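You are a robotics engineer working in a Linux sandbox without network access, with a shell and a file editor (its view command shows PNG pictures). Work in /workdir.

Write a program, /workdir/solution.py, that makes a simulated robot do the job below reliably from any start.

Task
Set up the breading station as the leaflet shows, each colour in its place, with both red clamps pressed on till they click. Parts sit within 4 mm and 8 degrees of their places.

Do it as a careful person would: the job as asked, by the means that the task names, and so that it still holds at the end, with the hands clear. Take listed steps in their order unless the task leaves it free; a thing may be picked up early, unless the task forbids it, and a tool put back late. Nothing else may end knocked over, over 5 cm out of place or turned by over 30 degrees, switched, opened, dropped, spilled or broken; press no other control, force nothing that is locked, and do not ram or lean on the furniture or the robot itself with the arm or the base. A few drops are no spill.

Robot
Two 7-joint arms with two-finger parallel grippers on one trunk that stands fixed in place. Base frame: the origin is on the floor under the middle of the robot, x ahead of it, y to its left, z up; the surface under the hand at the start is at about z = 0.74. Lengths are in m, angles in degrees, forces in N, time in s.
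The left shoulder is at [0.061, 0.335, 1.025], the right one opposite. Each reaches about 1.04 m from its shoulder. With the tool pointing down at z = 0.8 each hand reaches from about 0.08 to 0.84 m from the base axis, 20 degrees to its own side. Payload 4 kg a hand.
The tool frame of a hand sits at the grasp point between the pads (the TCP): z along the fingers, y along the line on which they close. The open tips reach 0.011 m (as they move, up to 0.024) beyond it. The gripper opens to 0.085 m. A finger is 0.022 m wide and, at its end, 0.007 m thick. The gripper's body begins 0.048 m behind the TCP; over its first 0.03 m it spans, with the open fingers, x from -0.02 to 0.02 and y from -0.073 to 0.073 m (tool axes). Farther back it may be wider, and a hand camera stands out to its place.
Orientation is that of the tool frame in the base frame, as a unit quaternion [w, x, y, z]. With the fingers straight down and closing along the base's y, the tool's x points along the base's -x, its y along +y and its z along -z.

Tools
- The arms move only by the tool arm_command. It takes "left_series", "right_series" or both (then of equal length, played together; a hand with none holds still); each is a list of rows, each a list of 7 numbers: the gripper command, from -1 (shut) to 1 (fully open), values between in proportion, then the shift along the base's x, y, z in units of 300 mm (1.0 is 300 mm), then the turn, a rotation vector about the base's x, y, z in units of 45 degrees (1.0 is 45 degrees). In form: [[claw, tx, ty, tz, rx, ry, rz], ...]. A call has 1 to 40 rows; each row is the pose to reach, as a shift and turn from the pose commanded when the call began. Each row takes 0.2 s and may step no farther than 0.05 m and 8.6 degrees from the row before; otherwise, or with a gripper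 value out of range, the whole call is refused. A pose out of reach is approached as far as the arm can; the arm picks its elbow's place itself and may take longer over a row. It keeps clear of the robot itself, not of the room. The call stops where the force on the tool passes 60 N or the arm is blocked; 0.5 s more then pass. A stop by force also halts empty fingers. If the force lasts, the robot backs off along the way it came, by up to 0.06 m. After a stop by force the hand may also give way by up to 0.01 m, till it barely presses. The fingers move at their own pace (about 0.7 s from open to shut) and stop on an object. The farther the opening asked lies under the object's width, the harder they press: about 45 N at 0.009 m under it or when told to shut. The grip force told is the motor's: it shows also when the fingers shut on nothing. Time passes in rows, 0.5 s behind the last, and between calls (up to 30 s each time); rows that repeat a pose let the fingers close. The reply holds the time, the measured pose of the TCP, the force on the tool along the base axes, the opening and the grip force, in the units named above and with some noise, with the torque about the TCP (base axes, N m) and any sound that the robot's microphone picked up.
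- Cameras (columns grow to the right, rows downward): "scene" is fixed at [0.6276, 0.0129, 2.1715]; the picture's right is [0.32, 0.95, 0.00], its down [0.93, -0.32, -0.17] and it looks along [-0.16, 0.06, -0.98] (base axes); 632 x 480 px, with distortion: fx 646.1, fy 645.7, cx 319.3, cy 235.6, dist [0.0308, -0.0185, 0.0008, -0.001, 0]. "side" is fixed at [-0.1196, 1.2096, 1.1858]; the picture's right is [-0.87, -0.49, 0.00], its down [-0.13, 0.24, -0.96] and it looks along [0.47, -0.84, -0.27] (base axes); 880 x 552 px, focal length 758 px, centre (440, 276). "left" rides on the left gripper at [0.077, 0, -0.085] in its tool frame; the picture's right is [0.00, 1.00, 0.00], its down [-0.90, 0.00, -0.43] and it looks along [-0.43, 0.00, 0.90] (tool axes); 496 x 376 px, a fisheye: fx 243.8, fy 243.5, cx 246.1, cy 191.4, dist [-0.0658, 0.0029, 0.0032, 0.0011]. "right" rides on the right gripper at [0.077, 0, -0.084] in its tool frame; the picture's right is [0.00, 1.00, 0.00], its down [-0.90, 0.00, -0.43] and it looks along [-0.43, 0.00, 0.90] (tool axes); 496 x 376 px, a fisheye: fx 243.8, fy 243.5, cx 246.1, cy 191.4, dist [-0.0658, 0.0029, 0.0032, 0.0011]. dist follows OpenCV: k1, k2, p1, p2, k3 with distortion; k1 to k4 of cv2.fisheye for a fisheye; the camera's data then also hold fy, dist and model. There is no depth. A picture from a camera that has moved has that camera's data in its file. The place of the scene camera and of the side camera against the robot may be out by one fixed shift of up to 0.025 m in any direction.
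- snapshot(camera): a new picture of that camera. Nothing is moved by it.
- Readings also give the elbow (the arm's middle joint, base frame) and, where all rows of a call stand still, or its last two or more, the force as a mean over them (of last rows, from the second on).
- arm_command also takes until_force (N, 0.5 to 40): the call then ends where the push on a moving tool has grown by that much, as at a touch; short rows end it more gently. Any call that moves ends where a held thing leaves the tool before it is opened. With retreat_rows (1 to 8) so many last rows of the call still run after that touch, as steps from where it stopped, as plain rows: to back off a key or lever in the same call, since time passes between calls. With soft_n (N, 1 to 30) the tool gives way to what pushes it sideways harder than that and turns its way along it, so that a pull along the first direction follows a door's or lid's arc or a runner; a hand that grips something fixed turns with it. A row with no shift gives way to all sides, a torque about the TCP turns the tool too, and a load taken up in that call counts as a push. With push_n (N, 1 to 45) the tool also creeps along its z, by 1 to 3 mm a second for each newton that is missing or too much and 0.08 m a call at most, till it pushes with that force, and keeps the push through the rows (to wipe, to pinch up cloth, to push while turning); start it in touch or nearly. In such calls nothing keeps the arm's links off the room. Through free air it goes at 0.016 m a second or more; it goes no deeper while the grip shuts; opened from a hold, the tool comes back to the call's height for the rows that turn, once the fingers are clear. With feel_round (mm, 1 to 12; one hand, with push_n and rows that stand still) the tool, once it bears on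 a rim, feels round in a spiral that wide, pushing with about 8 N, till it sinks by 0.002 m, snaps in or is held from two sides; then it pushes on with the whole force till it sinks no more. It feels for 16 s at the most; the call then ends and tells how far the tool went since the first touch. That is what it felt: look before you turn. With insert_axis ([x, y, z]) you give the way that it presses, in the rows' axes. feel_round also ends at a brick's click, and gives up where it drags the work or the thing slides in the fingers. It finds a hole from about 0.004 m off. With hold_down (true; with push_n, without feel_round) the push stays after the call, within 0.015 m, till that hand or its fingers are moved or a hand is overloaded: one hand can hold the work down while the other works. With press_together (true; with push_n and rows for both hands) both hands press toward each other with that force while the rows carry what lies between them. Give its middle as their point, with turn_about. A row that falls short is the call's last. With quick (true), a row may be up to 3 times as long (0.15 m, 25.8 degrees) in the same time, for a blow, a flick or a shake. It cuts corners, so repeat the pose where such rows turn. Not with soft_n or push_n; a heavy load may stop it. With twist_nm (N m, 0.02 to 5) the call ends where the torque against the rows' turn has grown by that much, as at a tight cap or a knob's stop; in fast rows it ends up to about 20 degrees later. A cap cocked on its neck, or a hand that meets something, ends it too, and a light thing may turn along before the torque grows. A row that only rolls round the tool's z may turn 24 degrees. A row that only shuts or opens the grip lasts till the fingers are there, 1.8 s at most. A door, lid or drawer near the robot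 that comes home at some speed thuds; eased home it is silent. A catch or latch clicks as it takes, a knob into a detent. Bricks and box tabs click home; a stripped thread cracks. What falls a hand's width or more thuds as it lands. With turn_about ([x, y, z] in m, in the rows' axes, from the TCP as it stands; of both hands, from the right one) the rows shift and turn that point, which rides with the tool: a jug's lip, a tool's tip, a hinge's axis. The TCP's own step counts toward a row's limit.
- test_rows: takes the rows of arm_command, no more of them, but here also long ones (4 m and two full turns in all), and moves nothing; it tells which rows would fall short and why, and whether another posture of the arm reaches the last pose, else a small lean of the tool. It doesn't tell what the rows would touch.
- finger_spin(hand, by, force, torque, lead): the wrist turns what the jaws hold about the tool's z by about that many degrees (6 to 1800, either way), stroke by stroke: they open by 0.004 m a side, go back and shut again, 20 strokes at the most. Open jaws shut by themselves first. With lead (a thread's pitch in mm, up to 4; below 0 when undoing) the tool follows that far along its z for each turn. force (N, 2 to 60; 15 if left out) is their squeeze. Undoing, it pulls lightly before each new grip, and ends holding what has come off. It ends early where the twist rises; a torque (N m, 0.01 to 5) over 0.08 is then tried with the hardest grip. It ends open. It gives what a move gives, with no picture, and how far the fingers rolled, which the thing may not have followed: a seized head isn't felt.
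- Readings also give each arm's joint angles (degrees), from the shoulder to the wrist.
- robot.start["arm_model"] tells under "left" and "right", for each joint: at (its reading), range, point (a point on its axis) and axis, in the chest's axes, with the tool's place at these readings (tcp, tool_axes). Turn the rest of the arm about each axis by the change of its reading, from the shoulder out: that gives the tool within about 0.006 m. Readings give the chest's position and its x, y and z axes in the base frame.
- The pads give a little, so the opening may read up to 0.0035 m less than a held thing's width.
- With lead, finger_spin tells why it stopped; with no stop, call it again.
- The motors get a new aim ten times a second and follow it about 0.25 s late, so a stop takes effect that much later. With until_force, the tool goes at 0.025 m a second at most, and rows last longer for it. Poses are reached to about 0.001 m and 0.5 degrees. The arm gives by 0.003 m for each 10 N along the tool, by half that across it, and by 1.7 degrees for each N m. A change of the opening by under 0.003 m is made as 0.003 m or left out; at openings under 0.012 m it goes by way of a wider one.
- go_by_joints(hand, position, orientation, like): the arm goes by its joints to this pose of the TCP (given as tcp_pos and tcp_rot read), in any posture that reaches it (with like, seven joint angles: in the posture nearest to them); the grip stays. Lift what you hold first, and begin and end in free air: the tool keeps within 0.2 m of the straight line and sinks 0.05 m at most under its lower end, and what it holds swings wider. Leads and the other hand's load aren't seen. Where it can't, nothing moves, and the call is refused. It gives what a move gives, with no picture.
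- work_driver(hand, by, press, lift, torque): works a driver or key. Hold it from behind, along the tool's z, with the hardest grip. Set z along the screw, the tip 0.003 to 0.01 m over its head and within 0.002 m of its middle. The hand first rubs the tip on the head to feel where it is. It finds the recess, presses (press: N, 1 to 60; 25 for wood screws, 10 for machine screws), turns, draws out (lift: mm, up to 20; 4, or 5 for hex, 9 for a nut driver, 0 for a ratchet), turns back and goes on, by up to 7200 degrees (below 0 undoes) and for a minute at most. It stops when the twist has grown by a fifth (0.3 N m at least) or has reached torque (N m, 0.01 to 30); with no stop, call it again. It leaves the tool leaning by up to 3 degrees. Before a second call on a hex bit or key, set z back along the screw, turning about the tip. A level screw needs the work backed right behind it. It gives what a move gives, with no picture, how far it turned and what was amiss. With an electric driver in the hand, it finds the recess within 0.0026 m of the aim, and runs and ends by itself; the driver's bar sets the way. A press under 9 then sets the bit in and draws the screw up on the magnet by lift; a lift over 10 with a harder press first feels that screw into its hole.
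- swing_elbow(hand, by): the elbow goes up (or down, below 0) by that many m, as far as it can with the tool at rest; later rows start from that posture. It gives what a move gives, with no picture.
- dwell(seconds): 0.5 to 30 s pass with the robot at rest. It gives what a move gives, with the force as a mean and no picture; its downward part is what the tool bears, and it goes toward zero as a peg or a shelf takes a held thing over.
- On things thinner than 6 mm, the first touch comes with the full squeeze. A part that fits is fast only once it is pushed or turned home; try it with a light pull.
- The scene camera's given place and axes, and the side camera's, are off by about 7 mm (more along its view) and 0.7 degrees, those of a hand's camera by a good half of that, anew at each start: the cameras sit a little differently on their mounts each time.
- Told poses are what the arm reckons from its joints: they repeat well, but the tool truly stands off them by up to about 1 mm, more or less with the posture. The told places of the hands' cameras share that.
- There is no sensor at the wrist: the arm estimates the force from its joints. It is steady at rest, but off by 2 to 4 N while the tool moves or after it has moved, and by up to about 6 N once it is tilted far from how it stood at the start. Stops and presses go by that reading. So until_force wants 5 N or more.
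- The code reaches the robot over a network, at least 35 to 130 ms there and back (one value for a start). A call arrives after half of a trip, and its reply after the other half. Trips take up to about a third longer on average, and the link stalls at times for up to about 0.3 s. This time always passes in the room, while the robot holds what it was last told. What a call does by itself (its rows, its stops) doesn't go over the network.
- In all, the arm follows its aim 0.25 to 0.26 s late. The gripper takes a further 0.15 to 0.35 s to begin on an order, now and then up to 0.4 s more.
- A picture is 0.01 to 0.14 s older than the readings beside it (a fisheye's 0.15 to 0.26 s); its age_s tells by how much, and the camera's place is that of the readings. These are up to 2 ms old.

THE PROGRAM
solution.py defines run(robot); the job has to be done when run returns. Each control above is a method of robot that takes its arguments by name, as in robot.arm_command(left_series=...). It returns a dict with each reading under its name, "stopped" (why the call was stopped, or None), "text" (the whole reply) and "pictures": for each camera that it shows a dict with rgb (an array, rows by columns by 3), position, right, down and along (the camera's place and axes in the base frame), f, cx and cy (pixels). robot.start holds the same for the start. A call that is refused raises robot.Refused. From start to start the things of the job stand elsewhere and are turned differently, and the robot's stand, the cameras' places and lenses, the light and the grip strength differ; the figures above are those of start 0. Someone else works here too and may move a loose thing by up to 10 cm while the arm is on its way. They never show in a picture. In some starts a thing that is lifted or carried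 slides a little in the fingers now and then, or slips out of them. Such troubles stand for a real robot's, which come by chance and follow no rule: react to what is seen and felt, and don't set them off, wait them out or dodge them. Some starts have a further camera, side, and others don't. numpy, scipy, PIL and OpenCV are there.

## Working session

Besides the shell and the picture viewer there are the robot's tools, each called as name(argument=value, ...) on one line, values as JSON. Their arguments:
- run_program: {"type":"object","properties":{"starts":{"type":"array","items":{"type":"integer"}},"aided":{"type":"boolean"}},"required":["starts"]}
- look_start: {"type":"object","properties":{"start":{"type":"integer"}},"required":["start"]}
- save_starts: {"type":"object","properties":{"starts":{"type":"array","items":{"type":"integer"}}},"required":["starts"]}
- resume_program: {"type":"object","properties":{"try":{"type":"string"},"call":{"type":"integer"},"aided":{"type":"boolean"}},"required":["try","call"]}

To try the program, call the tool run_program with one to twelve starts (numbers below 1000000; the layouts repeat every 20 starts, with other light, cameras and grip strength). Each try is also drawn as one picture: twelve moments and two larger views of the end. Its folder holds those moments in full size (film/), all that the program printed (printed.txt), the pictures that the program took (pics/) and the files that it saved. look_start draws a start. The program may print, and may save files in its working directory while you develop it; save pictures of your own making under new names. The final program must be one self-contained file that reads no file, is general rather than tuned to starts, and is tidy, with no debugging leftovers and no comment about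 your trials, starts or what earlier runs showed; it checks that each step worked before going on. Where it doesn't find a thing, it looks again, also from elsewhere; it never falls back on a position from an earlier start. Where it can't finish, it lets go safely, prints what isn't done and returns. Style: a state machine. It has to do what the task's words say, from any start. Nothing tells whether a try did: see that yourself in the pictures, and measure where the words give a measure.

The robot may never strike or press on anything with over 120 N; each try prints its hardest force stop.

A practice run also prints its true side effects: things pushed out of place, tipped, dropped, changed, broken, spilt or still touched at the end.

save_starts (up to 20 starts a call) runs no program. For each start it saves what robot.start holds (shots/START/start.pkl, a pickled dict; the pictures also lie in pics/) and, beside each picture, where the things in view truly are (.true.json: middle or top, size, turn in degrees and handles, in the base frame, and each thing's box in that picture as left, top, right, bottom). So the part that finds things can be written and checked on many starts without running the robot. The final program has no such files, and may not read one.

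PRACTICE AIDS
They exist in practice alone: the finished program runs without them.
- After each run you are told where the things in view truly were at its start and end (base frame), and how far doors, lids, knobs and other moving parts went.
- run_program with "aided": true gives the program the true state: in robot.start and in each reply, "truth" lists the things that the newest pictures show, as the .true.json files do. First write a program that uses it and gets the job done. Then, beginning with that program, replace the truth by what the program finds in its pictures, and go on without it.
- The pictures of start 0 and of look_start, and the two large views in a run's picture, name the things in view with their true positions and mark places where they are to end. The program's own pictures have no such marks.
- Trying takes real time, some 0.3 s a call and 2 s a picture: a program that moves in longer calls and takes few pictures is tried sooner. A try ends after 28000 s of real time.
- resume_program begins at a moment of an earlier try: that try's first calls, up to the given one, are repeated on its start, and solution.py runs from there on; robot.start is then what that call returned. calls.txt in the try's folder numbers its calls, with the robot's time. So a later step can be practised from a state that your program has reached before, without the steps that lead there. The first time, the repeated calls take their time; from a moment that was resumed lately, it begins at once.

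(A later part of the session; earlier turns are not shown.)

```bash
cd /workdir; cat src/d_hand.py src/e_parts.py
```

```text
# ---------------------------------------------------------------------------------------- hands

DOWN = turn(Y, 180)
CAMERA = shift(0.077, 0, -0.085) @ turn(Y, -25.5)
FULL_OPENING = 0.085


def route(poses, pace=30 * MM):
    """The poses after the first, with steps put in between that are short enough for one row."""
    rows = []
    for start, end in zip(poses, poses[1:]):
        way, spin = end[:3, 3] - start[:3, 3], turn_between(start, end)
        count = int(np.ceil(max(norm(way) / pace, norm(spin) / 7.5, 1e-6)))
        for share in np.arange(1, count + 1) / count:
            rows.append(turn(spin, share) @ start)
            rows[-1][:3, 3] = start[:3, 3] + share * way
    return rows


def sweep(start, end, yaw):
    """Poses along a straight line that turn by `yaw` about the vertical, and tip as need be."""
    tip, way = turn_between(start, turn(Z, -yaw) @ end), end[:3, 3] - start[:3, 3]
    count = int(max(norm(way) / 0.028, np.hypot(yaw, norm(tip)) / 7)) + 1
    poses = []
    for share in np.arange(count + 1) / count:
        poses.append(turn(Z, share * yaw) @ turn(tip, share) @ start)
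        poses[-1][:3, 3] = start[:3, 3] + share * way
    return poses


def raised(pose, height):
    return shift(z=max(0.0, height - pose[2, 3])) @ pose


class Hand:
    """One arm with its gripper and camera."""

    UPPER_ARM, FOREARM, WRIST = 0.42, 0.314, 0.31
    NEAREST, FARTHEST = 0.255, 0.715    # the wrist's working range, from the shoulder
    AHEAD = 0.14                        # how far it stays in front of the shoulders

    def __init__(self, robot, name):
        self.robot, self.name = robot, name
        self.side = 1 if name == "left" else -1
        self.shoulder = np.add(robot.start["chest position"], robot.start["arm_model"][name]["point"][1])
        self.mount = np.eye(4)
        self.calibrated = False
        self.clicked = False
        self.asked = FULL_OPENING
        self.read(robot.start)

    # Orders to the robot

    def read(self, reply):
        w, *xyz = reply[f"{self.name}_tcp_rot"]
        self.pose = shift(*reply[f"{self.name}_tcp_pos"])
        self.pose[:3, :3] = Rotation.from_quat([*xyz, w]).as_matrix()
        self.opening = float(np.clip(reply[f"{self.name}_gripper_width"], 0, FULL_OPENING))
        self.joints = reply[f"{self.name}_joint angles"]
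        self.elbow = np.array(reply[f"{self.name}_elbow"]) - self.shoulder
        self.force = np.array(reply[f"{self.name}_contact_force"])
        heard = reply["text"].partition("heard")[2]
        self.clicked |= "snap" in heard or "click" in heard

    def order(self, control, **arguments):
        """Runs one of the robot's controls, and tells whether it was neither refused nor stopped."""
        try:
            reply = control(**arguments)
        except self.robot.Refused as refusal:
            print(f"The {self.name} arm's order was refused: {refusal}")
            return False
        self.read(reply)
        return not reply["stopped"]

    def look(self):
        reply = self.robot.snapshot(camera=self.name)
        return View(reply["pictures"][self.name], self.pose, self.opening, self.mount)

    def series(self, poses):
        rows = [(2 * self.asked / FULL_OPENING - 1, *(pose[:3, 3] - self.pose[:3, 3]) / 0.3,
                 *turn_between(self.pose, pose) / 45) for pose in poses]
        return {f"{self.name}_series": np.array(rows).tolist()}

    def follow(self, poses, settle=2, **options):
        """Goes through the poses, one to a row, and tells whether it got to the last."""
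        poses = list(poses) + [poses[-1]] * settle
        while poses:
            batch = list(itertools.takewhile(lambda pose: gap(self.pose, pose)[1] < 165, poses[:40]))
            if not self.order(self.robot.arm_command, **self.series(batch), **options):
                return False
            distance, angle = gap(self.pose, batch[-1])
            if distance > 0.01 or angle > 4:
                return False
            poses = poses[len(batch):]
        return True

    def move(self, *poses, pace=30 * MM, **options):
        return self.follow(route([self.pose, *poses], pace), **options)

    def can_pass(self, stations):
        """Asks the robot whether the arm gets from here to these poses, one after the other."""
        poses, roll = [self.pose], self.roll()
        for station in stations:
            way, roll = self.swing(poses[-1], roll, station)
            poses += [self.within_reach(pose) for pose in way[8:-1:8]] + [station]
        try:
            return "short" not in self.robot.test_rows(**self.series(poses[1:]))["text"]
        except self.robot.Refused:
            return True

    def grip(self, opening):
        self.asked = min(opening, FULL_OPENING)
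        self.follow([self.pose], settle=1)

    def ease(self):
        """Gives way till the tool barely presses."""
        for _ in range(8):
            if norm(self.force) > 8:
                self.follow([shift(*(0.25 * MM * self.force)) @ self.pose], settle=1)

    def feel_in(self, force, width):
        """Feels round for the opening under what it holds, and presses that down into it."""
        self.follow([self.pose], push_n=force, feel_round=width, insert_axis=[0, 0, -1])
        self.ease()

    def raise_elbow(self):
        if self.high_elbow(self.pose)[2] - self.elbow[2] > 0.025:
            self.order(self.robot.swing_elbow, hand=self.name, by=0.3)

    def twisted(self):
        """Whether the shoulder or the wrist has flipped over."""
        return self.joints[1] < 0 or self.joints[5] < 0

    def untwist(self):
        like = [-self.side * self.bearing(self.pose[:3, 3]), 30, 0, 90, 0, 60,
                self.side * self.wrist_angles(self.pose)[1]]
        *xyz, w = Rotation.from_matrix(self.pose[:3, :3]).as_quat().tolist()
        self.order(self.robot.go_by_joints, hand=self.name, position=self.pose[:3, 3].tolist(),
                   orientation=[w, *xyz], like=np.array(like).tolist())

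    # What the arm can do

    def bearing(self, point):
        return np.degrees(np.arctan2(*(point - self.shoulder)[1::-1]))

    def wrist(self, pose):
        """The wrist's place for a pose of the tool, from the shoulder."""
        return pose[:3, 3] - self.WRIST * pose[:3, 2] - self.shoulder

    def high_elbow(self, pose):
        """The elbow's highest place for a pose of the tool, from the shoulder."""
        wrist = self.wrist(pose)
        span = norm(wrist)
        ahead = wrist / span
        along = min(self.UPPER_ARM, (self.UPPER_ARM ** 2 - self.FOREARM ** 2 + span ** 2) / (2 * span))
        return along * ahead + np.sqrt(self.UPPER_ARM ** 2 - along ** 2) * unit(Z - ahead[2] * ahead)

    def wrist_angles(self, pose, elbow=None):
        """The wrist's bend and roll for a pose of the tool; by default with the elbow up."""
        forearm = self.wrist(pose) - (self.high_elbow(pose) if elbow is None else elbow)
        x, y, z = unit(forearm) @ pose[:3, :3]
        return np.degrees(np.arccos(z)), np.degrees(np.arctan2(-y, x))

    def roll(self):
        """The roll that the wrist would have with the elbow up; it may exceed half a turn."""
        change = self.wrist_angles(self.pose)[1] - self.wrist_angles(self.pose, self.elbow)[1]
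        return self.side * self.joints[6] + wrap(change)

    def strain(self, *poses):
        """How near the poses come to the arm's limits: 0 is at ease, infinite is beyond them."""
        worst = 0.0
        for pose in poses:
            wrist, (bend, roll) = self.wrist(pose), self.wrist_angles(pose)
            span = norm(wrist)
            if not (self.NEAREST < span < self.FARTHEST and wrist[0] > self.AHEAD and 12 < bend < 108):
                return np.inf
            forearm, level = unit(wrist - self.high_elbow(pose)), unit(wrist[:2])
            upward = pose[2, 2] * (forearm[:2] @ level) - forearm[2] * (pose[:2, 2] @ level)
            limits = ((span, 0.65, self.FARTHEST), (span, 0.35, self.NEAREST), (abs(roll), 130, 200),
                      (wrist[0], 0.24, self.AHEAD), (-self.side * wrist[1], 0.45, 0.7),
                      (bend, 40, 12), (bend, 92, 112), (upward, -0.25, 0.3))
            worst = max(worst, sum(2 * min(1, max(0, (value - easy) / (hard - easy))) ** 2
                                   for value, easy, hard in limits))
        return worst

    def within_reach(self, pose, margin=0.0):
        """The pose, moved level as far as it takes for the arm to reach it with its elbow ahead."""
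        wrist = self.wrist(pose)
        way = np.array([max(wrist[0], self.AHEAD), wrist[1]])
        nearest, farthest = (np.sqrt(max(span ** 2 - wrist[2] ** 2, 0.0))
                             for span in (self.NEAREST + margin, self.FARTHEST - margin))
        upright = 0.06 + np.sqrt(max(self.FOREARM ** 2 - (self.UPPER_ARM - wrist[2]) ** 2, 0.0))
        level = min(max(norm(way), nearest, upright), farthest)
        return shift(*(level * unit(way) - wrist[:2])) @ pose

    def swing(self, start, roll, end):
        """Poses from one to another, the way round that the wrist allows, and its roll at the end."""
        options = []
        for turns in (0, -1, 1):
            yaw = wrap(heading(end @ DOWN) - heading(start @ DOWN)) + 360 * turns
            way = sweep(start, end, yaw)
            final = roll + wrap(np.diff([self.wrist_angles(pose)[1] for pose in way])).sum()
            options.append((max(abs(final), 186), abs(yaw), way, final))
        return min(options, key=lambda option: option[:2])[2:]

    def viewpoint(self, point, roll, pitch, distance):
        """A pose of the tool from which the camera looks at a point."""
        pose = shift(*point) @ turn(Z, self.bearing(point) + 180 - roll) @ turn(Y, pitch) @ DOWN
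        return self.within_reach(pose @ turn(Y, -25.5) @ shift(z=-distance) @ inverse(CAMERA), 0.03)
# ---------------------------------------------------------------- the parts, in the leaflet's order

@dataclass(eq=False)
class Grasp:
    pose: np.ndarray    # the tool in the part's frame
    width: float        # what the fingers span
    opening: float      # how far they open to reach it and to let it go
    cost: float


class Thing:
    def __init__(self, name, shape, pose=None):
        self.name, self.shape = name, shape
        self.pose = pose        # where it is, as far as known
        self.merit = 0.0        # of the fit that found it there

    def solids(self):
        return [] if self.pose is None else moved(self.pose, self.shape.solids)


class Part(Thing):
    def __init__(self, name, step, shape, grasps, seat, mouth, rack=(), snaps=False, bias=0.0):
        super().__init__(name, shape)
        self.step, self.grasps = step, grasps
        self.seat = seat        # its place in the base's frame
        self.mouth = mouth      # how far above that place it enters its opening
        self.rack = rack        # the room taken by what it stands in at first, in its own frame
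        self.snaps = snaps      # it has to be pressed till it clicks
        self.bias = bias        # how far along its y its foot is set, so that it stays upright
        self.stand = []         # its rack, where that was seen
        self.last = None        # where it was before it got lost
        self.barred = set()     # the hands and grasps that did not work where it is now
        self.snapped = self.placed = False
        self.setbacks = 0

    def lose(self):
        if self.pose is not None:
            self.last, self.pose, self.merit, self.placed = self.pose, None, 0.0, False
            self.barred.clear()

    def bar(self, hand, grasp):
        self.barred |= {(hand, other) for other in self.grasps if gap(other.pose, grasp.pose)[1] < 22}


def pinches(frame, closings, tilts, width, beyond, play=18, cost=0.0):
    """Grasps at a frame, with sizes in mm. The fingers close along its y, turned by each of the
    closings; the tool tilts about that line, and the tips reach beyond the frame's origin."""
    back = shift(z=beyond * MM - finger_reach(width * MM))
    return [Grasp(frame @ turn(Z, closing) @ turn(Y, tilt) @ DOWN @ back, width * MM,
                  min((width + play) * MM, FULL_OPENING), cost)
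            for closing, tilt in itertools.product(closings, tilts)]


def side_pinches(z, closings, width, depth, play=18, cost=1.0):
    """Grasps for a part that lies: the fingers' corners reach `depth` past its axis."""
    grasps = []
    for tilt in (30, 45, 60, 75, 90):
        beyond = (depth - 11 * np.cos(np.radians(tilt))) / np.sin(np.radians(tilt))
        grasps += pinches(spot(0, 0, z), closings, (tilt, -tilt), width, beyond, play, cost)
    return grasps


TILTS, ALL_ROUND = range(-40, 41, 10), range(0, 360, 15)


def pan_grasps():
    walls = ((0, 60.7), (90, 48.2), (180, 60.7), (270, 48.2))
    return [grasp for (side, y), (z, cost) in itertools.product(walls, ((25, 0), (33, 0.3)))
            for grasp in pinches(turn(Z, side) @ spot(0, y, 33) @ turn(X, -5) @ spot(0, 0, z - 33),
                                 (0, 180), TILTS, 2.6, 8, cost=cost)]


def grid_grasps():
    return [grasp for z, cost in ((28, 0), (34, 0.3))
            for grasp in pinches(spot(0, 0, z), ALL_ROUND, TILTS, 14, 10, cost=cost)]


def clamp_grasps():
    grasps = []
    for closings, width in (((90, 270), 40), ((0, 180), 26)):
        grasps += pinches(spot(0, 0, 12), closings, TILTS, width, 6, 14)
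        grasps += pinches(spot(0, 0, 16.5), closings, TILTS, width, 6, 14, 0.8)
        grasps += pinches(spot(0, 0, 15), closings, (-60, -50, 50, 60), width, 4, 14, 0.8)
    return grasps


def sign_grasps():
    grasps = [grasp for x, (z, cost) in itertools.product((0, -13, 13, -26, 26), ((64, 0), (73, 0.3)))
              for grasp in pinches(spot(x, 0, z), (0, 180), TILTS, 5, 10, cost=cost + abs(x) / 60)]
    return grasps + [grasp for z in (45, 58) for grasp in side_pinches(z, (90, 270), 80, 1.2, cost=1.5)]


def shaker_grasps():
    return (pinches(spot(0, 0, 69), ALL_ROUND, TILTS, 37.3, 10, play=14)
            + pinches(spot(0, 0, 77), ALL_ROUND, TILTS, 36.6, 10, play=14, cost=0.3)
            + side_pinches(68, ALL_ROUND, 37.3, 13, play=14))


def spoon_grasps(shape):
    """By the bowl, or by the handle where the fingers get past the bowl."""
    radius, height = shape.dome[1] / MM, shape.dome[0][2] / MM
    bowl = np.array([(spot(0, 0, height) @ turn(Z, about) @ turn(Y, up) @ spot(radius, 0, 0))[:3, 3]
                     for about in range(0, 181, 15) for up in range(-90, 91, 15)])
    grasps = pinches(spot(0, radius / 2, height), (0, 180), TILTS, radius, radius - 2.5, play=16)
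    for z, (depth, cost) in itertools.product((50, 65), ((9, 1), (4.5, 1.3))):
        for grasp in side_pinches(z, ALL_ROUND, 12, depth, cost=cost):
            fingers = finger_boxes(grasp.width) + finger_boxes(grasp.opening)
            if Boxes(moved(grasp.pose, fingers)).clearance(bowl) > 2.5 * MM:
                grasps.append(grasp)
    return grasps


def station_parts():
    grid, clamp = grid_shape(), clamp_shape()
    parts = []
    for x, paint in zip(BAYS, ("white", "blue", "yellow")):
        parts += [
            Part(f"{paint} pan", 2, pan_shape(paint), pan_grasps(), spot(x, BAY_Y, FLOOR), 10 * MM),
            Part("grid", 3, grid, grid_grasps(), spot(x, BAY_Y, FLOOR + 4), 36 * MM),
            Part(f"{paint} sign", 5, sign_shape(paint), sign_grasps(), spot(x, SLOT_Y, FLOOR), 20 * MM,
                 rack=[box((-45, 45), (-14, 14), (0, 19))])]
    for x in POSTS:
        parts.append(Part("clamp", 4, clamp, clamp_grasps(), spot(x, BAY_Y, SHOULDER), 13 * MM,
                          snaps=True))
    for x, paint in zip(SHAKER_HOLES, ("blue", "black", "purple")):
        parts.append(Part(f"{paint} shaker", 6, shaker_shape(paint), shaker_grasps(),
                          spot(x, HOLE_Y, FLOOR), 24 * MM))
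    for x, (paint, *size) in zip(SPOON_HOLES, (("green", 13.5, 114), ("orange", 19.5, 126.5))):
        shape = spoon_shape(paint, *size)
        parts.append(Part(f"{paint} spoon", 7, shape, spoon_grasps(shape), spot(x, HOLE_Y, FLOOR),
                          24 * MM, rack=[box((-17, 17), (-14, 14), (0, 19))], bias=0.7 * MM))
    return sorted(parts, key=lambda part: part.step)
```

```bash
cd /workdir; cat src/f_bench.py src/g_plan.py
```

```text
# ----------------------------------------------------------------------- what is known of the bench

GOOD_FIT, FOUND_FIT, SURE_FIT = 0.55, 0.68, 0.82    # to confirm a pose, take a new one, look no more
FLOORS = (3, 14, 24, 33, 44, 60)                    # heights in mm on which a part may come to lie
NEAR, STRAIGHT = 3.3 * MM, 6.5                      # how well a part has to sit in its place


def standing(pose, within=10):
    return abs(pose[2, 3] - TRAY_FLOOR) < 3 * MM and lean(pose) < within


def levelled(shape, pose, floor):
    """The pose set upright on a floor, with the shape's middle where it was."""
    middle = carry(pose, shape.middle)
    return shift(*middle[:2], floor) @ turn(Z, heading(pose)) @ shift(*-shape.middle[:2])


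def variations(shape, pose):
    """Poses round a fitted one, from which a better fit may be reached."""
    pivot = shift(z=shape.middle[2])
    turns = [turn(Z, angle) @ turn(X, -3) for angle in range(0, 360, 30) if shape.spin == 360]
    if not standing(pose):
        turns += [turn(axis, angle) for axis in (X, Y, Z) for angle in (-14, 14)]
    return [pose @ pivot @ change @ inverse(pivot) for change in turns]


@dataclass
class Goal:
    holder: Thing       # what the part is to stand in or on
    place: np.ndarray   # in the holder's frame
    mouth: float        # how far above that place it enters its opening; 0 if there is none
    detour: float = 0.0     # what it costs that this is only a stop on the way

    @property
    def pose(self):
        return self.holder.pose @ self.place


class Bench:
    def __init__(self):
        self.table = Thing("table", None, np.eye(4))
        self.base, self.block = Thing("base", BASE), Thing("spoon block", BLOCK)
        self.trays = []
        self.parts = station_parts()

    # The room that things take

    def loose(self):
        return [part for part in self.parts if not part.placed]

    def part_solids(self, without=None):
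        return [solid for part in self.parts if part is not without for solid in part.solids()]

    def solids(self, without=None):
        stands = [solid for part in self.parts for solid in part.stand]
        return self.base.solids() + self.block.solids() + stands + self.part_solids(without)

    def leaflet(self):
        """The room behind the base, where the leaflet leans."""
        x, y = self.base.pose[:2, 3]
        return moved(shift(x + 0.2, y, TABLE) @ turn(Y, 20), [box((0, 200), (-220, 220), (0, 320))])

    def obstacles(self, without=None, wary=False):
        """All that is known. Trays not found may be anywhere, and so may parts if it is wary."""
        unknown = 0 if len(self.trays) == 2 else 12
        if wary and any(part.pose is None for part in self.parts):
            unknown = 135
        room = moved(shift(z=TABLE), [box((150, 1200), (-1200, 1200), (-50, unknown))])
        if self.base.pose is not None:
            room += self.solids(without) + self.leaflet()
        return Boxes(room + [solid for tray in self.trays for solid in tray.solids()])

    def neighbours(self, part, distance):
        body = Boxes(moved(part.pose, part.shape.solids, distance))
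        return [other for other in self.parts if other is not part and other.pose is not None
                and body.contain(carry(other.pose, other.shape.points)).any()]

    # The base and the other holders

    def find_base(self, view, middle):
        """Looks for the base, with the parts that it carries, and tells whether it is there."""
        def covers(pose):
            return [solid for part in self.parts for solid in moved(
                pose @ inverse(self.base.pose) if part.placed else np.eye(4), part.solids())]

        guesses = Overhead([view], middle, 0.36).search(BASE, np.eye(4), TABLE, 4)
        fit = max((refine(BASE, pose, [view], (20, 20, 8, 1, 1, 5), (8, 6, 4, 3, 2), covers(pose))
                   for _, pose in guesses), key=lambda fit: fit.support)
        found = fit.support > FOUND_FIT and fit.count > 100
        if found:
            self.move(self.base, levelled(BASE, fit.pose, TABLE))
        return found

    def calibrate(self, views):
        """Fits the camera's mount and the base together, and tells whether that worked."""
        fit = refine(BASE, self.base.pose, views, (10, 10, 2, 0.1, 0.1, 3),
                     (12, 9, 6, 4, 3, 2, 1.5, 1.5, 1.5), self.part_solids(), mount=True)
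        if fit.support > 0.75:
            self.move(self.base, fit.pose)
        else:
            views[0].mount[:] = np.eye(4)
        return fit.support > 0.75

    def move(self, holder, pose):
        for part in self.parts:
            if part.placed and holder is self.base:
                part.pose = pose @ inverse(holder.pose) @ part.pose
        holder.pose = pose

    def track_holder(self, holder, views):
        """Follows the base or the block by new views, and tells whether they leave it in no doubt."""
        fit = refine(holder.shape, holder.pose, views, (4, 4, 0.2, 0.05, 0.05, 1), (5, 3, 2, 1.5),
                     self.part_solids())
        if fit.support > GOOD_FIT and fit.count > 40:
            self.move(holder, fit.pose)
        return fit.support > GOOD_FIT or fit.count < 25

    def find_holder(self, shape, floor, overhead):
        return max((refine(shape, pose, overhead.views, (10, 10, 0.3, 0.2, 0.2, 3), (6, 4, 3, 2),
                           self.base.solids() + self.part_solids())
                    for _, pose in overhead.search(shape, np.eye(4), floor, 4)),
                   key=lambda fit: fit.merit)

    # Finding the parts

    def areas(self, part):
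        """The middles of the areas in which to look for a part, the likeliest first."""
        base = self.base.pose[:2, 3]
        hints = [part.last] + [other.pose for other in self.loose() if other.step == part.step]
        hint = next((pose[:2, 3] for pose in hints if pose is not None), base)
        beside = [(0.48, base[1] + y) for y in (0.35, -0.35)]
        if len(self.trays) == 2:
            beside = [tray.pose[:2, 3] for tray in self.trays]
        around = [hint + 0.17 * np.array(way) for way in ((-1, 0), (0, 1), (0, -1), (1, 0))]
        areas = [hint, *sorted([base, *beside], key=lambda middle: norm(middle - hint)), *around]
        return np.clip(areas, (0.33, -0.62), (0.66, 0.62))

    def identify(self, overhead):
        """Brings what is known of the standing things in an area up to date."""
        views = overhead.views
        for part in self.loose():
            if part.pose is not None:
                fit = refine(part.shape, part.pose, views, (2, 2, 1, 1, 1, 3), covers=self.solids(part))
                if fit.count > 25 * len(views) and fit.merit < 0.4:
                    part.lose()
        guesses = {part: overhead.search(part.shape, np.eye(4), TRAY_FLOOR, 40)
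                   for part in self.loose() if part.merit < SURE_FIT}
        for part in 2 * list(guesses):
            if part.merit < SURE_FIT:
                self.try_poses(part, guesses[part], views, 6, (10, 10, 3, 3, 3, 20), (4, 3, 2, 1.5))
        tray = self.find_holder(TRAY, TABLE, overhead)
        if tray.merit > 0.6:
            self.trays = [other for other in self.trays if gap(other.pose, tray.pose)[0] > 0.22]
            self.trays.append(Thing("tray", TRAY, tray.pose))
        block = self.find_holder(BLOCK, TRAY_FLOOR, overhead)
        if block.merit > FOUND_FIT:
            self.block.pose = block.pose

    def hunt(self, part, overhead):
        """Looks for a part that may lie in any way and on anything."""
        for level in (True, False):
            if part.merit < SURE_FIT:
                guesses = [guess for rest in part.shape.rests(level) for floor in FLOORS
                           for guess in overhead.search(part.shape, rest, TABLE + floor * MM, 3)]
                guesses.sort(key=lambda guess: -guess[0])
                self.try_poses(part, guesses, overhead.views, 20, (10, 10, 10, 15, 15, 20),
                               (7, 5, 4, 3, 2, 1.5))

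    def try_poses(self, part, guesses, views, count, play, reaches):
        """Fits the first of the guesses that have room, and takes the best if it is good enough."""
        shape, covers = part.shape, self.solids(part)
        others, ground = Boxes(self.part_solids(part) + self.leaflet()), self.obstacles(part)

        def overlap(pose):
            return others.contain(carry(pose, shape.core)).mean()

        def best(poses, reaches):
            fits = [refine(shape, pose, views, play, reaches,
                           covers + moved(pose, part.rack) * bool(standing(pose))) for pose in poses]
            return max((fit for fit in fits if overlap(fit.pose) < 0.02
                        and ground.clearance(carry(fit.pose, shape.points)) < 6 * MM),
                       key=lambda fit: fit.merit, default=Fit(np.eye(4), 0, 0))

        fit = best(itertools.islice((pose for _, pose in guesses if overlap(pose) < 0.15), count), reaches)
        while fit.merit > 0.2:
            other = best(variations(shape, fit.pose), (10, 7, 5, 3, 2, 1.5))
            if other.merit < fit.merit + 0.01:
                break
            fit = other
        if fit.merit > max(FOUND_FIT, part.merit):
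            part.pose, part.merit = fit.pose, fit.merit
            if standing(fit.pose):
                part.stand = moved(fit.pose, part.rack)

    def track(self, part, views):
        """Follows a part at rest, and tells whether the views and the newest of them bear it out."""
        shape, covers = part.shape, self.solids(part)
        guess, plays = part.pose, ((3, 3, 2, 3, 3, 5), (6, 6, 6, 10, 10, 15))
        if standing(guess, within=2):
            guess = levelled(shape, guess, TRAY_FLOOR)
            plays = (3, 3, 0.4, 0.7, 0.7, 5), (6, 6, 3, 3, 3, 15)
        fit = fit_near(shape, guess, views, plays, covers)
        newest = refine(shape, fit.pose, views[-1:], [0.5] * 6, (2,), covers)
        if fit.merit < GOOD_FIT or newest.count > 15 and newest.support < 0.5:
            return False
        part.pose = fit.pose
        return True

    def find_at(self, part, pose, views):
        """Looks for a part where it was put, and tells whether it is about there."""
        fit = fit_near(part.shape, pose, views, ((1, 1, 0.5, 1, 1, 2), (5, 5, 5, 4, 4, 8)),
                       self.solids(part))
        found = fit.support > GOOD_FIT and fit.colour > 0.2
        if found:
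            part.pose = fit.pose
        return found

    # The parts' places

    def seats(self, part):
        """The places in the base that are open to a part; parts that are alike share theirs."""
        return [Goal(self.base, twin.seat @ turn(Z, angle), part.mouth)
                for twin in self.loose() if twin.shape is part.shape
                for angle in range(0, 360, part.shape.spin or 90)]

    def check_seat(self, part):
        """Notes whether a part sits in an open place of its kind, and if so makes that its own."""
        part.placed = False
        middle = shift(*part.shape.middle)
        for goal in self.seats(part):
            distance, angle = gap(part.pose @ middle, goal.pose @ middle)
            if (distance < NEAR and (angle if part.shape.spin else lean(part.pose)) < STRAIGHT
                    and part.snapped == part.snaps):
                owner = min(self.parts, key=lambda other: gap(other.seat, goal.place)[0])
                owner.seat, part.seat, part.placed = part.seat, goal.place, True
                break
        return part.placed

    def stops(self, part, due):
        """Places where a part can be set down: out of the way, or to be taken with a better grasp."""
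        goals, shape = [], part.shape
        if shape.spin == 360:
            holes = [(self.base, part.seat, part.mouth)] * due
            if self.block.pose is not None:
                holes += [(self.block, spot(x, 0, 0), 20 * MM) for x in BLOCK_HOLES]
            goals += [Goal(holder, place @ turn(Z, angle), mouth, 2.5)
                      for holder, place, mouth in holes for angle in range(0, 360, 15)
                      if gap(holder.pose @ place, part.pose)[0] > 0.02]
        others = Boxes(self.solids(part))
        for tray, x, y, angle, up in itertools.product(
                self.trays, range(-135, 136, 30), range(-60, 61, 30), range(0, 360, 45),
                (Y, -Y) if part.rack else (Z,)):
            goal = Goal(tray, spot(x, y, 4) @ turn(Z, angle) @ shape.resting(up), 0, 6 if part.rack else 3)
            on_tray = (abs(carry(goal.place, shape.points)[:, :2]) < (0.168, 0.103)).all()
            handy = -0.8 < goal.pose[0, 2] < 0.1
            if on_tray and handy and gap(goal.pose, part.pose)[0] > 0.06:
                room = others.clearance(carry(goal.pose, shape.points))
                if room > 10 * MM:
                    goal.detour += ramp(room, 0.03, 0.01)
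                    goals.append(goal)
        return goals
# ------------------------------------------------------------------------------------- planning

HOVER = 0.07    # how far back from a grasp the hand stops to look


@functools.lru_cache
def hand_points(opening):
    return np.concatenate([surface_points(finger_boxes(opening) + HAND_BODY),
                           surface_points(WRIST_BODY, 0.02)])


def effort(hand, tool):
    """How awkward it is for a hand to take or leave a part at this pose of the tool."""
    if lean(tool @ DOWN) > 92:
        return np.inf
    return (lean(tool @ DOWN) / 40) ** 2 + hand.strain(tool, shift(z=0.07) @ tool, tool @ shift(z=-HOVER))


def crowding(obstacles, tool, grasp):
    """How tight it is for a hand that comes to a pose along its axis and leaves it upward."""
    open_, shut = hand_points(grasp.opening), hand_points(grasp.width)
    stations = [(tool @ shift(z=-back), open_) for back in (0, 0.02, 0.04, HOVER)]
    stations += [(shift(z=up) @ tool, shut) for up in (0, 0.025, 0.05)]
    stations += [(shift(z=0.03) @ tool @ shift(z=-HOVER), open_)]
    least = np.inf
    for pose, points in stations:
        least = np.minimum(least, obstacles.clearances(carry(pose, points)))
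        if least.min() < 0.8 * MM:
            return np.inf
    return 1.5 * norm(ramp(least, 8 * MM, 1 * MM) ** 2)


@dataclass
class Plan:
    part: Part
    hand: Hand
    grasp: Grasp
    goal: Goal


class Planner:
    """Keeps the cheapest of the plans that it has been asked to consider."""

    def __init__(self, bench, hands, at_work):
        self.bench, self.hands, self.at_work = bench, hands, at_work
        self.best, self.cost = None, np.inf

    def next_plan(self, due):
        """A plan for one of the parts that are due, or else for one that is in their way."""
        bench = self.bench
        touching = {part: bench.neighbours(part, 4 * MM) for part in due}
        due = [part for part in due
               if not any(other.placed and other.step > part.step for other in touching[part])]
        loads = {part: [other for other in touching[part] if not (other.placed or standing(other.pose))]
                 for part in due}
        choices = ([part for part in due if not loads[part]], sum(loads.values(), []), due,
                   [other for part in due for other in bench.neighbours(part, 0.04) if not other.placed])
        for parts in choices:
            for part in dict.fromkeys(parts):
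                if part in due:
                    self.consider(part, bench.seats(part))
            for part in dict.fromkeys(parts):
                if self.cost > 4:
                    self.consider(part, bench.stops(part, part in due))
            if self.best:
                return self.best

    def consider(self, part, goals):
        """Tries all ways for either hand to take a part to one of the goals."""
        in_the_way = Boxes([solid for other in self.bench.loose() if other is not part
                            for solid in other.solids()])
        goals = [goal for goal in goals if in_the_way.clearance(carry(goal.pose, part.shape.points)) > 0]
        obstacles = self.bench.obstacles(part)
        least = min((goal.detour for goal in goals), default=np.inf)
        takes = sorted(((grasp, part.pose @ grasp.pose) for grasp in part.grasps),
                       key=lambda entry: entry[0].cost + (lean(entry[1] @ DOWN) / 40) ** 2)
        for (grasp, take), hand in itertools.product(takes, self.hands):
            cost = grasp.cost + 0.2 * (hand is not self.at_work)
            if least + cost + (lean(take @ DOWN) / 40) ** 2 >= self.cost or (hand, grasp) in part.barred:
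                continue
            cost += effort(hand, take)
            if least + cost < self.cost:
                cost += crowding(obstacles, take, grasp)
            if least + cost < self.cost:
                self.consider_goals(Plan(part, hand, grasp, None), cost, goals, obstacles)

    def consider_goals(self, plan, cost, goals, obstacles):
        hand, grasp = plan.hand, plan.grasp
        roll = hand.wrist_angles(plan.part.pose @ grasp.pose)[1]
        puts = [goal.pose @ grasp.pose for goal in goals]
        costs = [cost + goal.detour + effort(hand, put) + abs(hand.wrist_angles(put)[1] - roll) / 400
                 for goal, put in zip(goals, puts)]
        for index in np.argsort(costs)[:24]:
            if costs[index] < self.cost:
                total = costs[index] + crowding(obstacles, puts[index], grasp)
                if total < self.cost:
                    self.best, self.cost = Plan(plan.part, hand, grasp, goals[index]), total
```

```bash
cd /workdir; cat src/h_job.py src/z_dev.py
```

```text
# ------------------------------------------------------------------------------ the state machine

class State(Enum):
    SURVEY = auto()
    FIND_BASE = auto()
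    CHOOSE = auto()
    SEARCH = auto()
    APPROACH = auto()
    GRASP = auto()
    CARRY = auto()
    INSERT = auto()
    PRESS = auto()
    RELEASE = auto()
    PUT_BACK = auto()
    INSPECT = auto()
    REVIEW = auto()
    FINISH = auto()


class Job:
    TOUCH = 8           # the force at which a careful move stops, in N
    SETBACKS = 14       # how many a part may have before the job is given up

    def __init__(self, robot):
        self.hands = [Hand(robot, "left"), Hand(robot, "right")]
        self.bench = Bench()
        self.hand = None        # the hand at work; the other one is parked
        self.part = None
        self.plan = None
        self.views = []         # of the part, on the way to it
        self.origin = None      # where the held part was taken from
        self.first_hold = None  # its pose in the tool's frame when the fingers shut
        self.hold = None        # and its pose in that frame now
        self.jams = 0           # how often it has missed its opening
        self.base_losses = 0

    def run(self):
        state = State.SURVEY
        while state:
            state = getattr(self, state.name.lower())()

    def setback(self, why, then):
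        print(f"{self.part.name}: {why}")
        self.part.setbacks += 1
        if self.part.setbacks < self.SETBACKS:
            return then
        if self.part.setbacks == self.SETBACKS and self.hold is not None:
            return State.PUT_BACK
        return State.FINISH

    # Moving and looking

    def travel(self, hand, target, land=True):
        """Goes over whatever is in between, no higher than that takes, and down to a pose."""
        points, held = hand_points(round(max(hand.asked, hand.opening), 3)), None
        if self.hold is None:
            hand.raise_elbow()
        else:
            points, held = np.concatenate([points, carry(self.hold, self.part.shape.points)]), self.part
        obstacles = self.bench.obstacles(held, wary=True)
        way, _ = hand.swing(hand.pose, hand.roll(), target)
        ends = np.array([way[0][2, 3], target[2, 3]])
        for height in np.arange(min(ends.min(), 1.1), 1.12, 0.012):
            lifts = np.linspace(*np.maximum(height - ends, 0), len(way))
            over = [hand.within_reach(shift(z=lift) @ pose) for lift, pose in zip(lifts, way)]
            if all(obstacles.clearance(carry(pose, points)) > 0.02 for pose in over):
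                break
        return hand.move(*over, *[target] * land)

    def use(self, hand):
        """Puts a hand to work, with the other one out of its way."""
        if hand is not self.hand:
            self.park(self.hands[hand is self.hands[0]])
        if hand.twisted():
            self.park(hand)
        self.hand = hand

    def park(self, hand):
        pose = shift(0.25, 0.72 * hand.side, 1.04)
        roll = np.clip(hand.wrist_angles(hand.pose, hand.elbow)[1], -90, 90)
        self.travel(hand, pose @ turn(Z, hand.bearing(pose[:3, 3]) + 180 - roll) @ DOWN)
        if hand.twisted():
            hand.untwist()

    def tour(self, stops):
        """Pictures from a row of viewpoints, each a point, the wrist's roll, a pitch and a distance."""
        views = []
        for stop in stops:
            pose = self.hand.within_reach(raised(self.hand.viewpoint(*stop), 0.91), 0.02)
            self.travel(self.hand, pose, land=False)
            views.append(self.hand.look())
        return views

    def tour_base(self, stops):
        """A tour whose points are given in mm in the base's frame."""
        return self.tour([(carry(self.bench.base.pose, np.array(at) * MM), *rest) for at, *rest in stops])

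    def glance(self, hover):
        """A picture from beside a hovering pose, to see what shows only edge-on from there."""
        sides = [shift(z=0.03) @ hover @ shift(y=y) for y in (-0.06, 0.06)]
        side = min(sides, key=lambda pose: abs(norm(self.hand.wrist(pose)) - 0.45))
        self.travel(self.hand, side, land=False)
        return self.hand.look()

    def scan(self, middle, turned=0):
        """Looks at an area from four sides, notes what stands there, and gives the pictures."""
        corners = ((-70, -50, 100), (-70, 50, 40), (70, 50, -40), (70, -50, -100))
        frame = shift(*middle, TRAY_FLOOR) @ turn(Z, turned)
        views = self.tour([(carry(frame, (x * MM, y * MM, 0.03)), roll, 12, 0.27) for x, y, roll in corners])
        overhead = Overhead(views, middle, 0.28)
        self.bench.identify(overhead)
        return overhead

    def see_hold(self):
        """Finds how the part sits in the fingers; gives the picture, or None if they are empty."""
        part, hand = self.part, self.hand
        part.pose = hand.pose @ self.hold
        view = hand.look()
        if hand.opening < self.plan.grasp.width / 2:
            return None
        pads = hand.pose @ shift(z=finger_reach(hand.opening) - 0.01)
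        pads = pads @ turn(Y, np.degrees(np.arctan2(-pads[2, 0], -pads[2, 2])))
        plays = (0.3, 0.5, 0.3, 0.7, 0.5, 0.7), (2, 0.3, 6, 0.7, 3, 0.7), (6, 1, 8, 3, 10, 4)
        fit = fit_near(part.shape, hand.pose @ self.first_hold, [view], plays, self.bench.solids(part),
                       pads, part.pose)
        if fit.support > 0.45:
            part.pose, self.hold = fit.pose, inverse(hand.pose) @ fit.pose
        return view

    def over_goal(self, height):
        return shift(z=height) @ self.plan.goal.pose @ inverse(self.hold)

    def let_go(self):
        hand = self.hand
        self.hold = None
        hand.grip(self.plan.grasp.opening)
        hand.move(hand.pose @ shift(z=-0.02), pace=7 * MM, settle=0)
        hand.move(hand.pose @ shift(z=0.02 - HOVER))

    def dropped(self):
        self.let_go()
        return self.setback("it is not in the fingers", State.SEARCH)

    def withdraw(self, why):
        self.jams += 1
        clear = self.over_goal(self.plan.goal.mouth + 0.01)
        self.hand.move(raised(self.hand.pose, clear[2, 3]), pace=6 * MM)
        return self.setback(why, State.CARRY if self.jams < 4 else State.PUT_BACK)

    def judge(self, pose, views):
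        """Notes whether the part is in its place; if not, gives the state that mends that."""
        if not self.bench.find_at(self.part, pose, views):
            return self.setback("not seen in its place", State.SEARCH)
        if not self.bench.check_seat(self.part):
            return self.setback("not properly in its place", State.CHOOSE)
        return None

    # The states

    def survey(self):
        """Checks each hand's camera against the base, and finds the parts on that hand's side."""
        bench = self.bench
        stops = ((0, 130, -15, 0.3), (120, 110, 22, 0.19), (0, 60, 25, 0.24), (-120, 0, 20, 0.19),
                 (0, -30, -15, 0.3), (110, -70, 15, 0.21), (-110, -120, 22, 0.21), (0, -135, 0, 0.27))
        for hand in self.hands:
            if not hand.calibrated:
                self.use(hand)
                if bench.base.pose is None:
                    return State.FIND_BASE
                hand.calibrated = bench.calibrate(self.tour_base([((x, 0, DECK), *rest) for x, *rest in stops]))
                if not hand.calibrated:
                    return State.FIND_BASE
                self.scan((0.48, bench.base.pose[1, 3] + 0.35 * hand.side))
        return State.CHOOSE

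    def find_base(self):
        """Looks for the base from one viewpoint after another."""
        self.base_losses += 1
        x, y = (0.5, 0.05) if self.bench.base.pose is None else self.bench.base.pose[:2, 3]
        for aside, roll in ((0, 120), (0, 30), (-0.12, -30), (0.12, -110), (-0.25, 100), (0.25, 0)):
            point = np.array([x, y + aside, TABLE])
            view, = self.tour([(point, roll, 15, 0.36)])
            if self.base_losses < 7 and self.bench.find_base(view, point):
                return State.SURVEY if self.hold is None else State.CARRY
        print("The base was not found.")
        return State.FINISH if self.hold is None else self.setback("nowhere to put it", State.PUT_BACK)

    def choose(self):
        """Plans the next move for the first step that is not complete."""
        waiting = self.bench.loose()
        if not waiting:
            return State.REVIEW
        if any(part.setbacks >= self.SETBACKS for part in waiting):
            return State.FINISH
        due = [part for part in waiting if part.step == waiting[0].step]
        for self.part in waiting:
            if self.part.pose is None and (self.part in due or not self.part.setbacks):
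                return State.SEARCH
        self.plan = Planner(self.bench, self.hands, self.hand).next_plan(due)
        self.part = self.plan.part if self.plan else min(due, key=lambda part: part.setbacks)
        return State.APPROACH if self.plan else self.setback("no way to take it", State.SEARCH)

    def search(self):
        """Looks for the part in one area after another."""
        part, bench = self.part, self.bench
        part.lose()
        for middle in bench.areas(part):
            self.use(self.hands[int(middle[1] < 0)])
            bench.hunt(part, self.scan(middle, turned=25 * (part.setbacks % 3 - 1)))
            if part.merit > SURE_FIT:
                break
        if part.pose is None:
            part.setbacks += 4
            return self.setback("not found", State.CHOOSE)
        bench.check_seat(part)
        return State.CHOOSE

    def approach(self):
        """Brings the hand over the part, and makes sure that it is still there."""
        part, grasp, hand = self.part, self.plan.grasp, self.plan.hand
        self.use(hand)
        planned, back = part.pose, grasp.pose @ shift(z=-HOVER)
        take, put, up = planned @ grasp.pose, self.plan.goal.pose @ grasp.pose, shift(z=0.07)
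        hand.raise_elbow()
        if not hand.can_pass([planned @ back, take, up @ take, up @ put, put]):
            part.bar(hand, grasp)
            return State.CHOOSE
        hand.asked = grasp.opening
        self.views = [self.glance(planned @ back)]
        if not self.bench.track(part, self.views):
            return self.setback("not where it was", State.SEARCH)
        if not self.travel(hand, part.pose @ back):
            part.bar(hand, grasp)
            return self.setback("the hand did not get there", State.CHOOSE)
        self.views.append(hand.look())
        if not self.bench.track(part, self.views):
            return self.setback("not where it was", State.SEARCH)
        distance, angle = gap(take, part.pose @ grasp.pose)
        if distance > 5 * MM or angle > 8:
            return self.setback("it has moved", State.CHOOSE)
        return State.GRASP

    def grasp(self):
        """Goes down around the part, looks once more, shuts the fingers and lifts it a little."""
        part, grasp, hand = self.part, self.plan.grasp, self.hand
        take = part.pose @ grasp.pose
        hand.move(take @ shift(z=-0.04), settle=1)
        hand.move(take, pace=5 * MM, until_force=self.TOUCH)
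        if not self.bench.track(part, self.views + [hand.look()]):
            self.let_go()
            return self.setback("not between the fingers", State.SEARCH)
        distance, angle = gap(hand.pose, part.pose @ grasp.pose)
        if distance > 4 * MM or angle > 6:
            part.bar(hand, grasp)
            self.let_go()
            return self.setback("the fingers did not get round it", State.CHOOSE)
        if distance > 0.7 * MM or angle > 1:
            hand.move(part.pose @ grasp.pose, until_force=self.TOUCH)
        hand.grip(0.0)
        if abs(hand.opening - grasp.width) > min(4 * MM, grasp.width * 0.7):
            self.let_go()
            return self.setback("the fingers did not shut on it", State.SEARCH)
        self.origin, self.jams, part.snapped = part.pose, 0, False
        self.first_hold = self.hold = inverse(hand.pose) @ part.pose
        hand.move(shift(z=0.03) @ hand.pose, pace=6 * MM)
        if not self.see_hold():
            return self.dropped()
        if gap(self.hold, self.first_hold)[0] > 7 * MM and not part.rack:
            return self.setback("it has slid in the fingers", State.PUT_BACK)
        return State.CARRY

    def carry(self):
        """Brings the part just over its goal, checking its hold and the holder on the way."""
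        hand, goal, bench = self.hand, self.plan.goal, self.bench
        arrived = self.travel(hand, self.over_goal(goal.mouth + 0.04))
        for closer in (True, False):
            view = self.see_hold()
            if not view:
                return self.dropped()
            if not arrived:
                self.part.bar(hand, self.plan.grasp)
                return self.setback("the hand did not get there", State.PUT_BACK)
            if goal.holder is bench.base and not bench.track_holder(goal.holder, [view]):
                return self.setback("the base is not where it was", State.FIND_BASE)
            if goal.holder is bench.block and not bench.track_holder(goal.holder, [view]):
                bench.block.pose = None
                return self.setback("the block is not where it was", State.PUT_BACK)
            if closer:
                hand.move(self.over_goal(goal.mouth + 0.02), settle=0)
                hand.move(self.over_goal(goal.mouth + 6 * MM), pace=5 * MM, until_force=self.TOUCH)
        return State.INSERT

    def insert(self):
        """Lowers the part to its goal, and makes sure that it is in its opening."""
        part, hand, goal = self.part, self.hand, self.plan.goal
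        hand.clicked = False
        hand.move(self.over_goal(goal.mouth + 3 * MM), settle=1, until_force=self.TOUCH)
        hand.move(self.over_goal(0 if goal.mouth else -1.5 * MM), pace=2.5 * MM, until_force=self.TOUCH)
        if not goal.mouth:
            return State.RELEASE
        allowed = min(0.45 * goal.mouth, 9 * MM)
        if self.jams and hand.pose[2, 3] - self.over_goal(0)[2, 3] > allowed:
            hand.feel_in(self.TOUCH, 1 + self.jams)
        if not self.see_hold():
            return self.dropped()
        *aside, above = part.pose[:3, 3] - goal.pose[:3, 3]
        if above > allowed or norm(aside) > 4 * MM or gap(part.pose, goal.pose)[1] > 6:
            return self.withdraw("it did not go in")
        return State.PRESS if part.snaps else State.RELEASE

    def press(self):
        """Presses a clamp down, gently at first, till it clicks."""
        hand = self.hand
        for force in (20, 40):
            if not hand.clicked:
                hand.move(shift(z=-0.03) @ hand.pose, pace=1.5 * MM, settle=0, until_force=force)
                hand.ease()
        if not hand.clicked:
            hand.feel_in(45, 1)
        self.part.snapped = hand.clicked
        return State.RELEASE if hand.clicked else self.withdraw("it did not click")

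    def release(self):
        """Lets the part go at its goal."""
        part, hand, goal = self.part, self.hand, self.plan.goal
        if part.bias and not goal.detour:
            hand.move(shift(*part.bias * goal.pose[:3, 1]) @ hand.pose, settle=1)
        part.pose = hand.pose @ self.hold
        self.let_go()
        if goal.holder is not self.bench.table:
            part.barred.clear()
        return self.setback("set down to be taken anew", State.CHOOSE) if goal.detour else State.INSPECT

    def put_back(self):
        """Makes the place that the held part came from its goal."""
        in_rack = self.part.rack and lean(self.origin) < 15
        self.plan.goal = Goal(self.bench.table, self.origin, self.part.mouth if in_rack else 0, 1)
        self.jams = 0
        return State.CARRY

    def inspect(self):
        """Checks from two sides that the part has come to rest in its place."""
        views = [self.hand.look()]
        views.append(self.glance(self.hand.pose))
        self.bench.track_holder(self.bench.base, views)
        return self.judge(self.plan.goal.pose, views) or State.CHOOSE

    def review(self):
        """Checks the whole station once more."""
        bench = self.bench
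        self.use(self.hand)
        stops = ((110, 40, 15), (0, 100, 20), (-110, 0, 15), (0, -100, 20))
        views = self.tour_base([((x, 20, SHOULDER), roll, pitch, 0.26) for x, roll, pitch in stops])
        bench.track_holder(bench.base, views)
        for self.part in bench.parts:
            state = self.judge(bench.base.pose @ self.part.seat, views)
            if state:
                return state
        return State.FINISH

    def finish(self):
        """Sets down whatever is still held, takes the hands away and reports."""
        if self.hold is not None:
            self.hand.move(shift(z=-0.3) @ self.hand.pose, pace=5 * MM, until_force=self.TOUCH)
            self.let_go()
        for hand in self.hands:
            self.park(hand)
        left = [part.name for part in self.bench.loose()]
        print("Not done: " + ", ".join(left) if left else "The breading station is set up.")


def run(robot):
    Job(robot).run()


# ---- dev wrapper
import pickle as _pk, time as _time, traceback as _tb
_LOG = open("log.txt", "w") if __name__ != "offline" else None
_VIEWS = []
_J = {}
def _log(*a): print(*a, file=_LOG, flush=True)
def _fmt(T): return 'None' if T is None else '[%.1f %.1f %.1f] h%.1f l%.1f' % (*(T[:3, 3] * 1000), heading(T), lean(T))
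def _tfmt(T): return '[%.1f %.1f %.1f] h%.0f l%.0f' % (*(T[:3, 3] * 1000), heading(T @ DOWN), lean(T @ DOWN))
def _ffmt(f): return '%s sup %.2f n %d col %.2f merit %.2f' % (_fmt(f.pose), f.support, f.count, f.colour, f.merit)
_print = print
def print(*a, **k):
    _print(*a, **k)
    if 'file' not in k: _print('##', *a, file=_LOG, flush=True)
class _Robot:
    def __init__(s, r): s._r = r; s.start = r.start; s.n = 0; s.Refused = r.Refused
    def __getattr__(s, name):
        def call(**k):
            s.n += 1
            d = getattr(s._r, name)(**k)
            if name == 'snapshot':
                j = _J['job']; h = j.hands[k['camera'] == 'right']; p = dict(d['pictures'][k['camera']])
                p['png'] = cv2.imencode('.jpg', p.pop('rgb')[:, :, ::-1], [1, 97, cv2.IMWRITE_JPEG_SAMPLING_FACTOR, cv2.IMWRITE_JPEG_SAMPLING_FACTOR_444])[1]
                p.update(tool=h.pose, opening=h.opening, hand=h.name, mount=h.mount.copy(), call=s.n, state=_J.get('state'), part=j.part and j.part.name,
                         hold=j.hold, base=j.bench.base, poses={q.name: q.pose for q in j.bench.parts}, racks=[b for q in j.bench.parts for b in q.stand], trays=list(j.bench.trays), placed=[q.name for q in j.bench.parts if q.placed], truth=d.get('truth'))
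                _VIEWS.append(p); _log('   %d view %d' % (s.n, len(_VIEWS) - 1))
            elif name == 'arm_command':
                n = [q for q in k if q.endswith('series')][0][:-7]; rows = k[n + '_series']
                opt = {a: b for a, b in k.items() if not a.endswith('series')}
                extra = [l for l in d['text'].split('\n') if not l.startswith(('left_', 'right_', 't:', 'chest')) and l.strip() and 'joints allow' not in l and not l.startswith('stopped')]
                _log('   %d t%.0f %s %d rows %s -> %s F%s w%.1f j%s %s %s' % (s.n, d['t'], n[0], len(rows), opt or '', d[n + '_tcp_pos'], d[n + '_contact_force'], d[n + '_gripper_width'] * 1000,
                     np.round(d[n + '_joint angles']).astype(int).tolist(), ('STOPPED ' + str(d['stopped'])[:75]) if d['stopped'] else '', ' | '.join(extra)[:400]))
            else: _log('   %d %s %s' % (s.n, name, d['text'][:600]))
            return d
        return call
def _wrap(cls, name, after):
    f = getattr(cls, name)
    def g(self, *a, **k):
        r = f(self, *a, **k); after(self, r, *a, **k); return r
    setattr(cls, name, g)
def _state(name):
    f = getattr(Job, name)
    def g(self):
        _J['state'] = name; _log('==', name, self.part.name if self.part else '', 'real %.0f' % (_time.time() - _J['t0'])); return f(self)
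    setattr(Job, name, g)
for _s in State: _state(_s.name.lower())
_FITS = []
_refine = refine
def refine(*a, **k):
    f = _refine(*a, **k); _FITS.append(f); return f
_fit_near = fit_near
def fit_near(shape, guess, *a, **k):
    n = len(_FITS); f = _fit_near(shape, guess, *a, **k); kept = _FITS[n]
    axes = a[4] if len(a) > 4 else shift(*carry(guess, shape.middle))
    e = inverse(axes) @ f.pose @ inverse(guess) @ axes
    _log('      fit', 'kept' if f is kept else 'FREED (kept %.2f)' % kept.support, _ffmt(f), 'sh', (e[:3, 3] * 1000).round(1), 'tn', Rotation.from_matrix(e[:3, :3]).as_rotvec(degrees=True).round(1), 'tries', len(_FITS) - n)
    return f
_wrap(Bench, 'track', lambda s, r, part, *a, **k: _log('   track', part.name, r, 'newest %.2f n %d' % (_FITS[-1].support, _FITS[-1].count)))
_wrap(Bench, 'track_base', lambda s, r, *a, **k: _log('   base', r, _ffmt(_FITS[-1])))
_wrap(Bench, 'misplacement', lambda s, r, part, *a, **k: _log('   off', part.name, r and '%.1f mm %.1f deg' % (r[0] * 1000, r[1])))
_wrap(Bench, 'find_base', lambda s, r, *a, **k: _log('   find base', r, _ffmt(max(_FITS[-4:], key=lambda f: f.support))))
_wrap(Bench, 'calibrate', lambda s, r, v: _log('   calibrate', r, _ffmt(_FITS[-1]), (v[0].mount[:3, 3] * 1000).round(2), (Rotation.from_matrix(v[0].mount[:3, :3]).as_rotvec() * 1000).round(1)))
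_wrap(Bench, 'identify', lambda s, r, *a, **k: _log('   identify missing:', [p.name for p in s.parts if p.pose is None], 'trays', [_fmt(t) for t in s.trays]))
_wrap(Bench, 'try_poses', lambda s, r, part, *a, **k: [_log('   found', part.name, _ffmt(f)) for f in _FITS[-60:] if f.pose is part.pose])
_wrap(Bench, 'next_plan', lambda s, rr, *a, **k: (lambda part, r: _log('   plan', part.name, _fmt(part.pose), r and '%s cost %.2f grasp %s goal %s' % (r.hand.name, r.cost, _tfmt(r.grasp.pose), _fmt(r.goal))))(*rr))
def run(robot):
    _J['t0'] = _time.time()
    j = _J['job'] = Job(_Robot(robot))
    try:
        _dev_setup(j)
        j.run()
    except Exception:
        print(_tb.format_exc())
    finally:
        _pk.dump(_VIEWS, open('views.pkl', 'wb'))
def _dev_setup(j): pass
```

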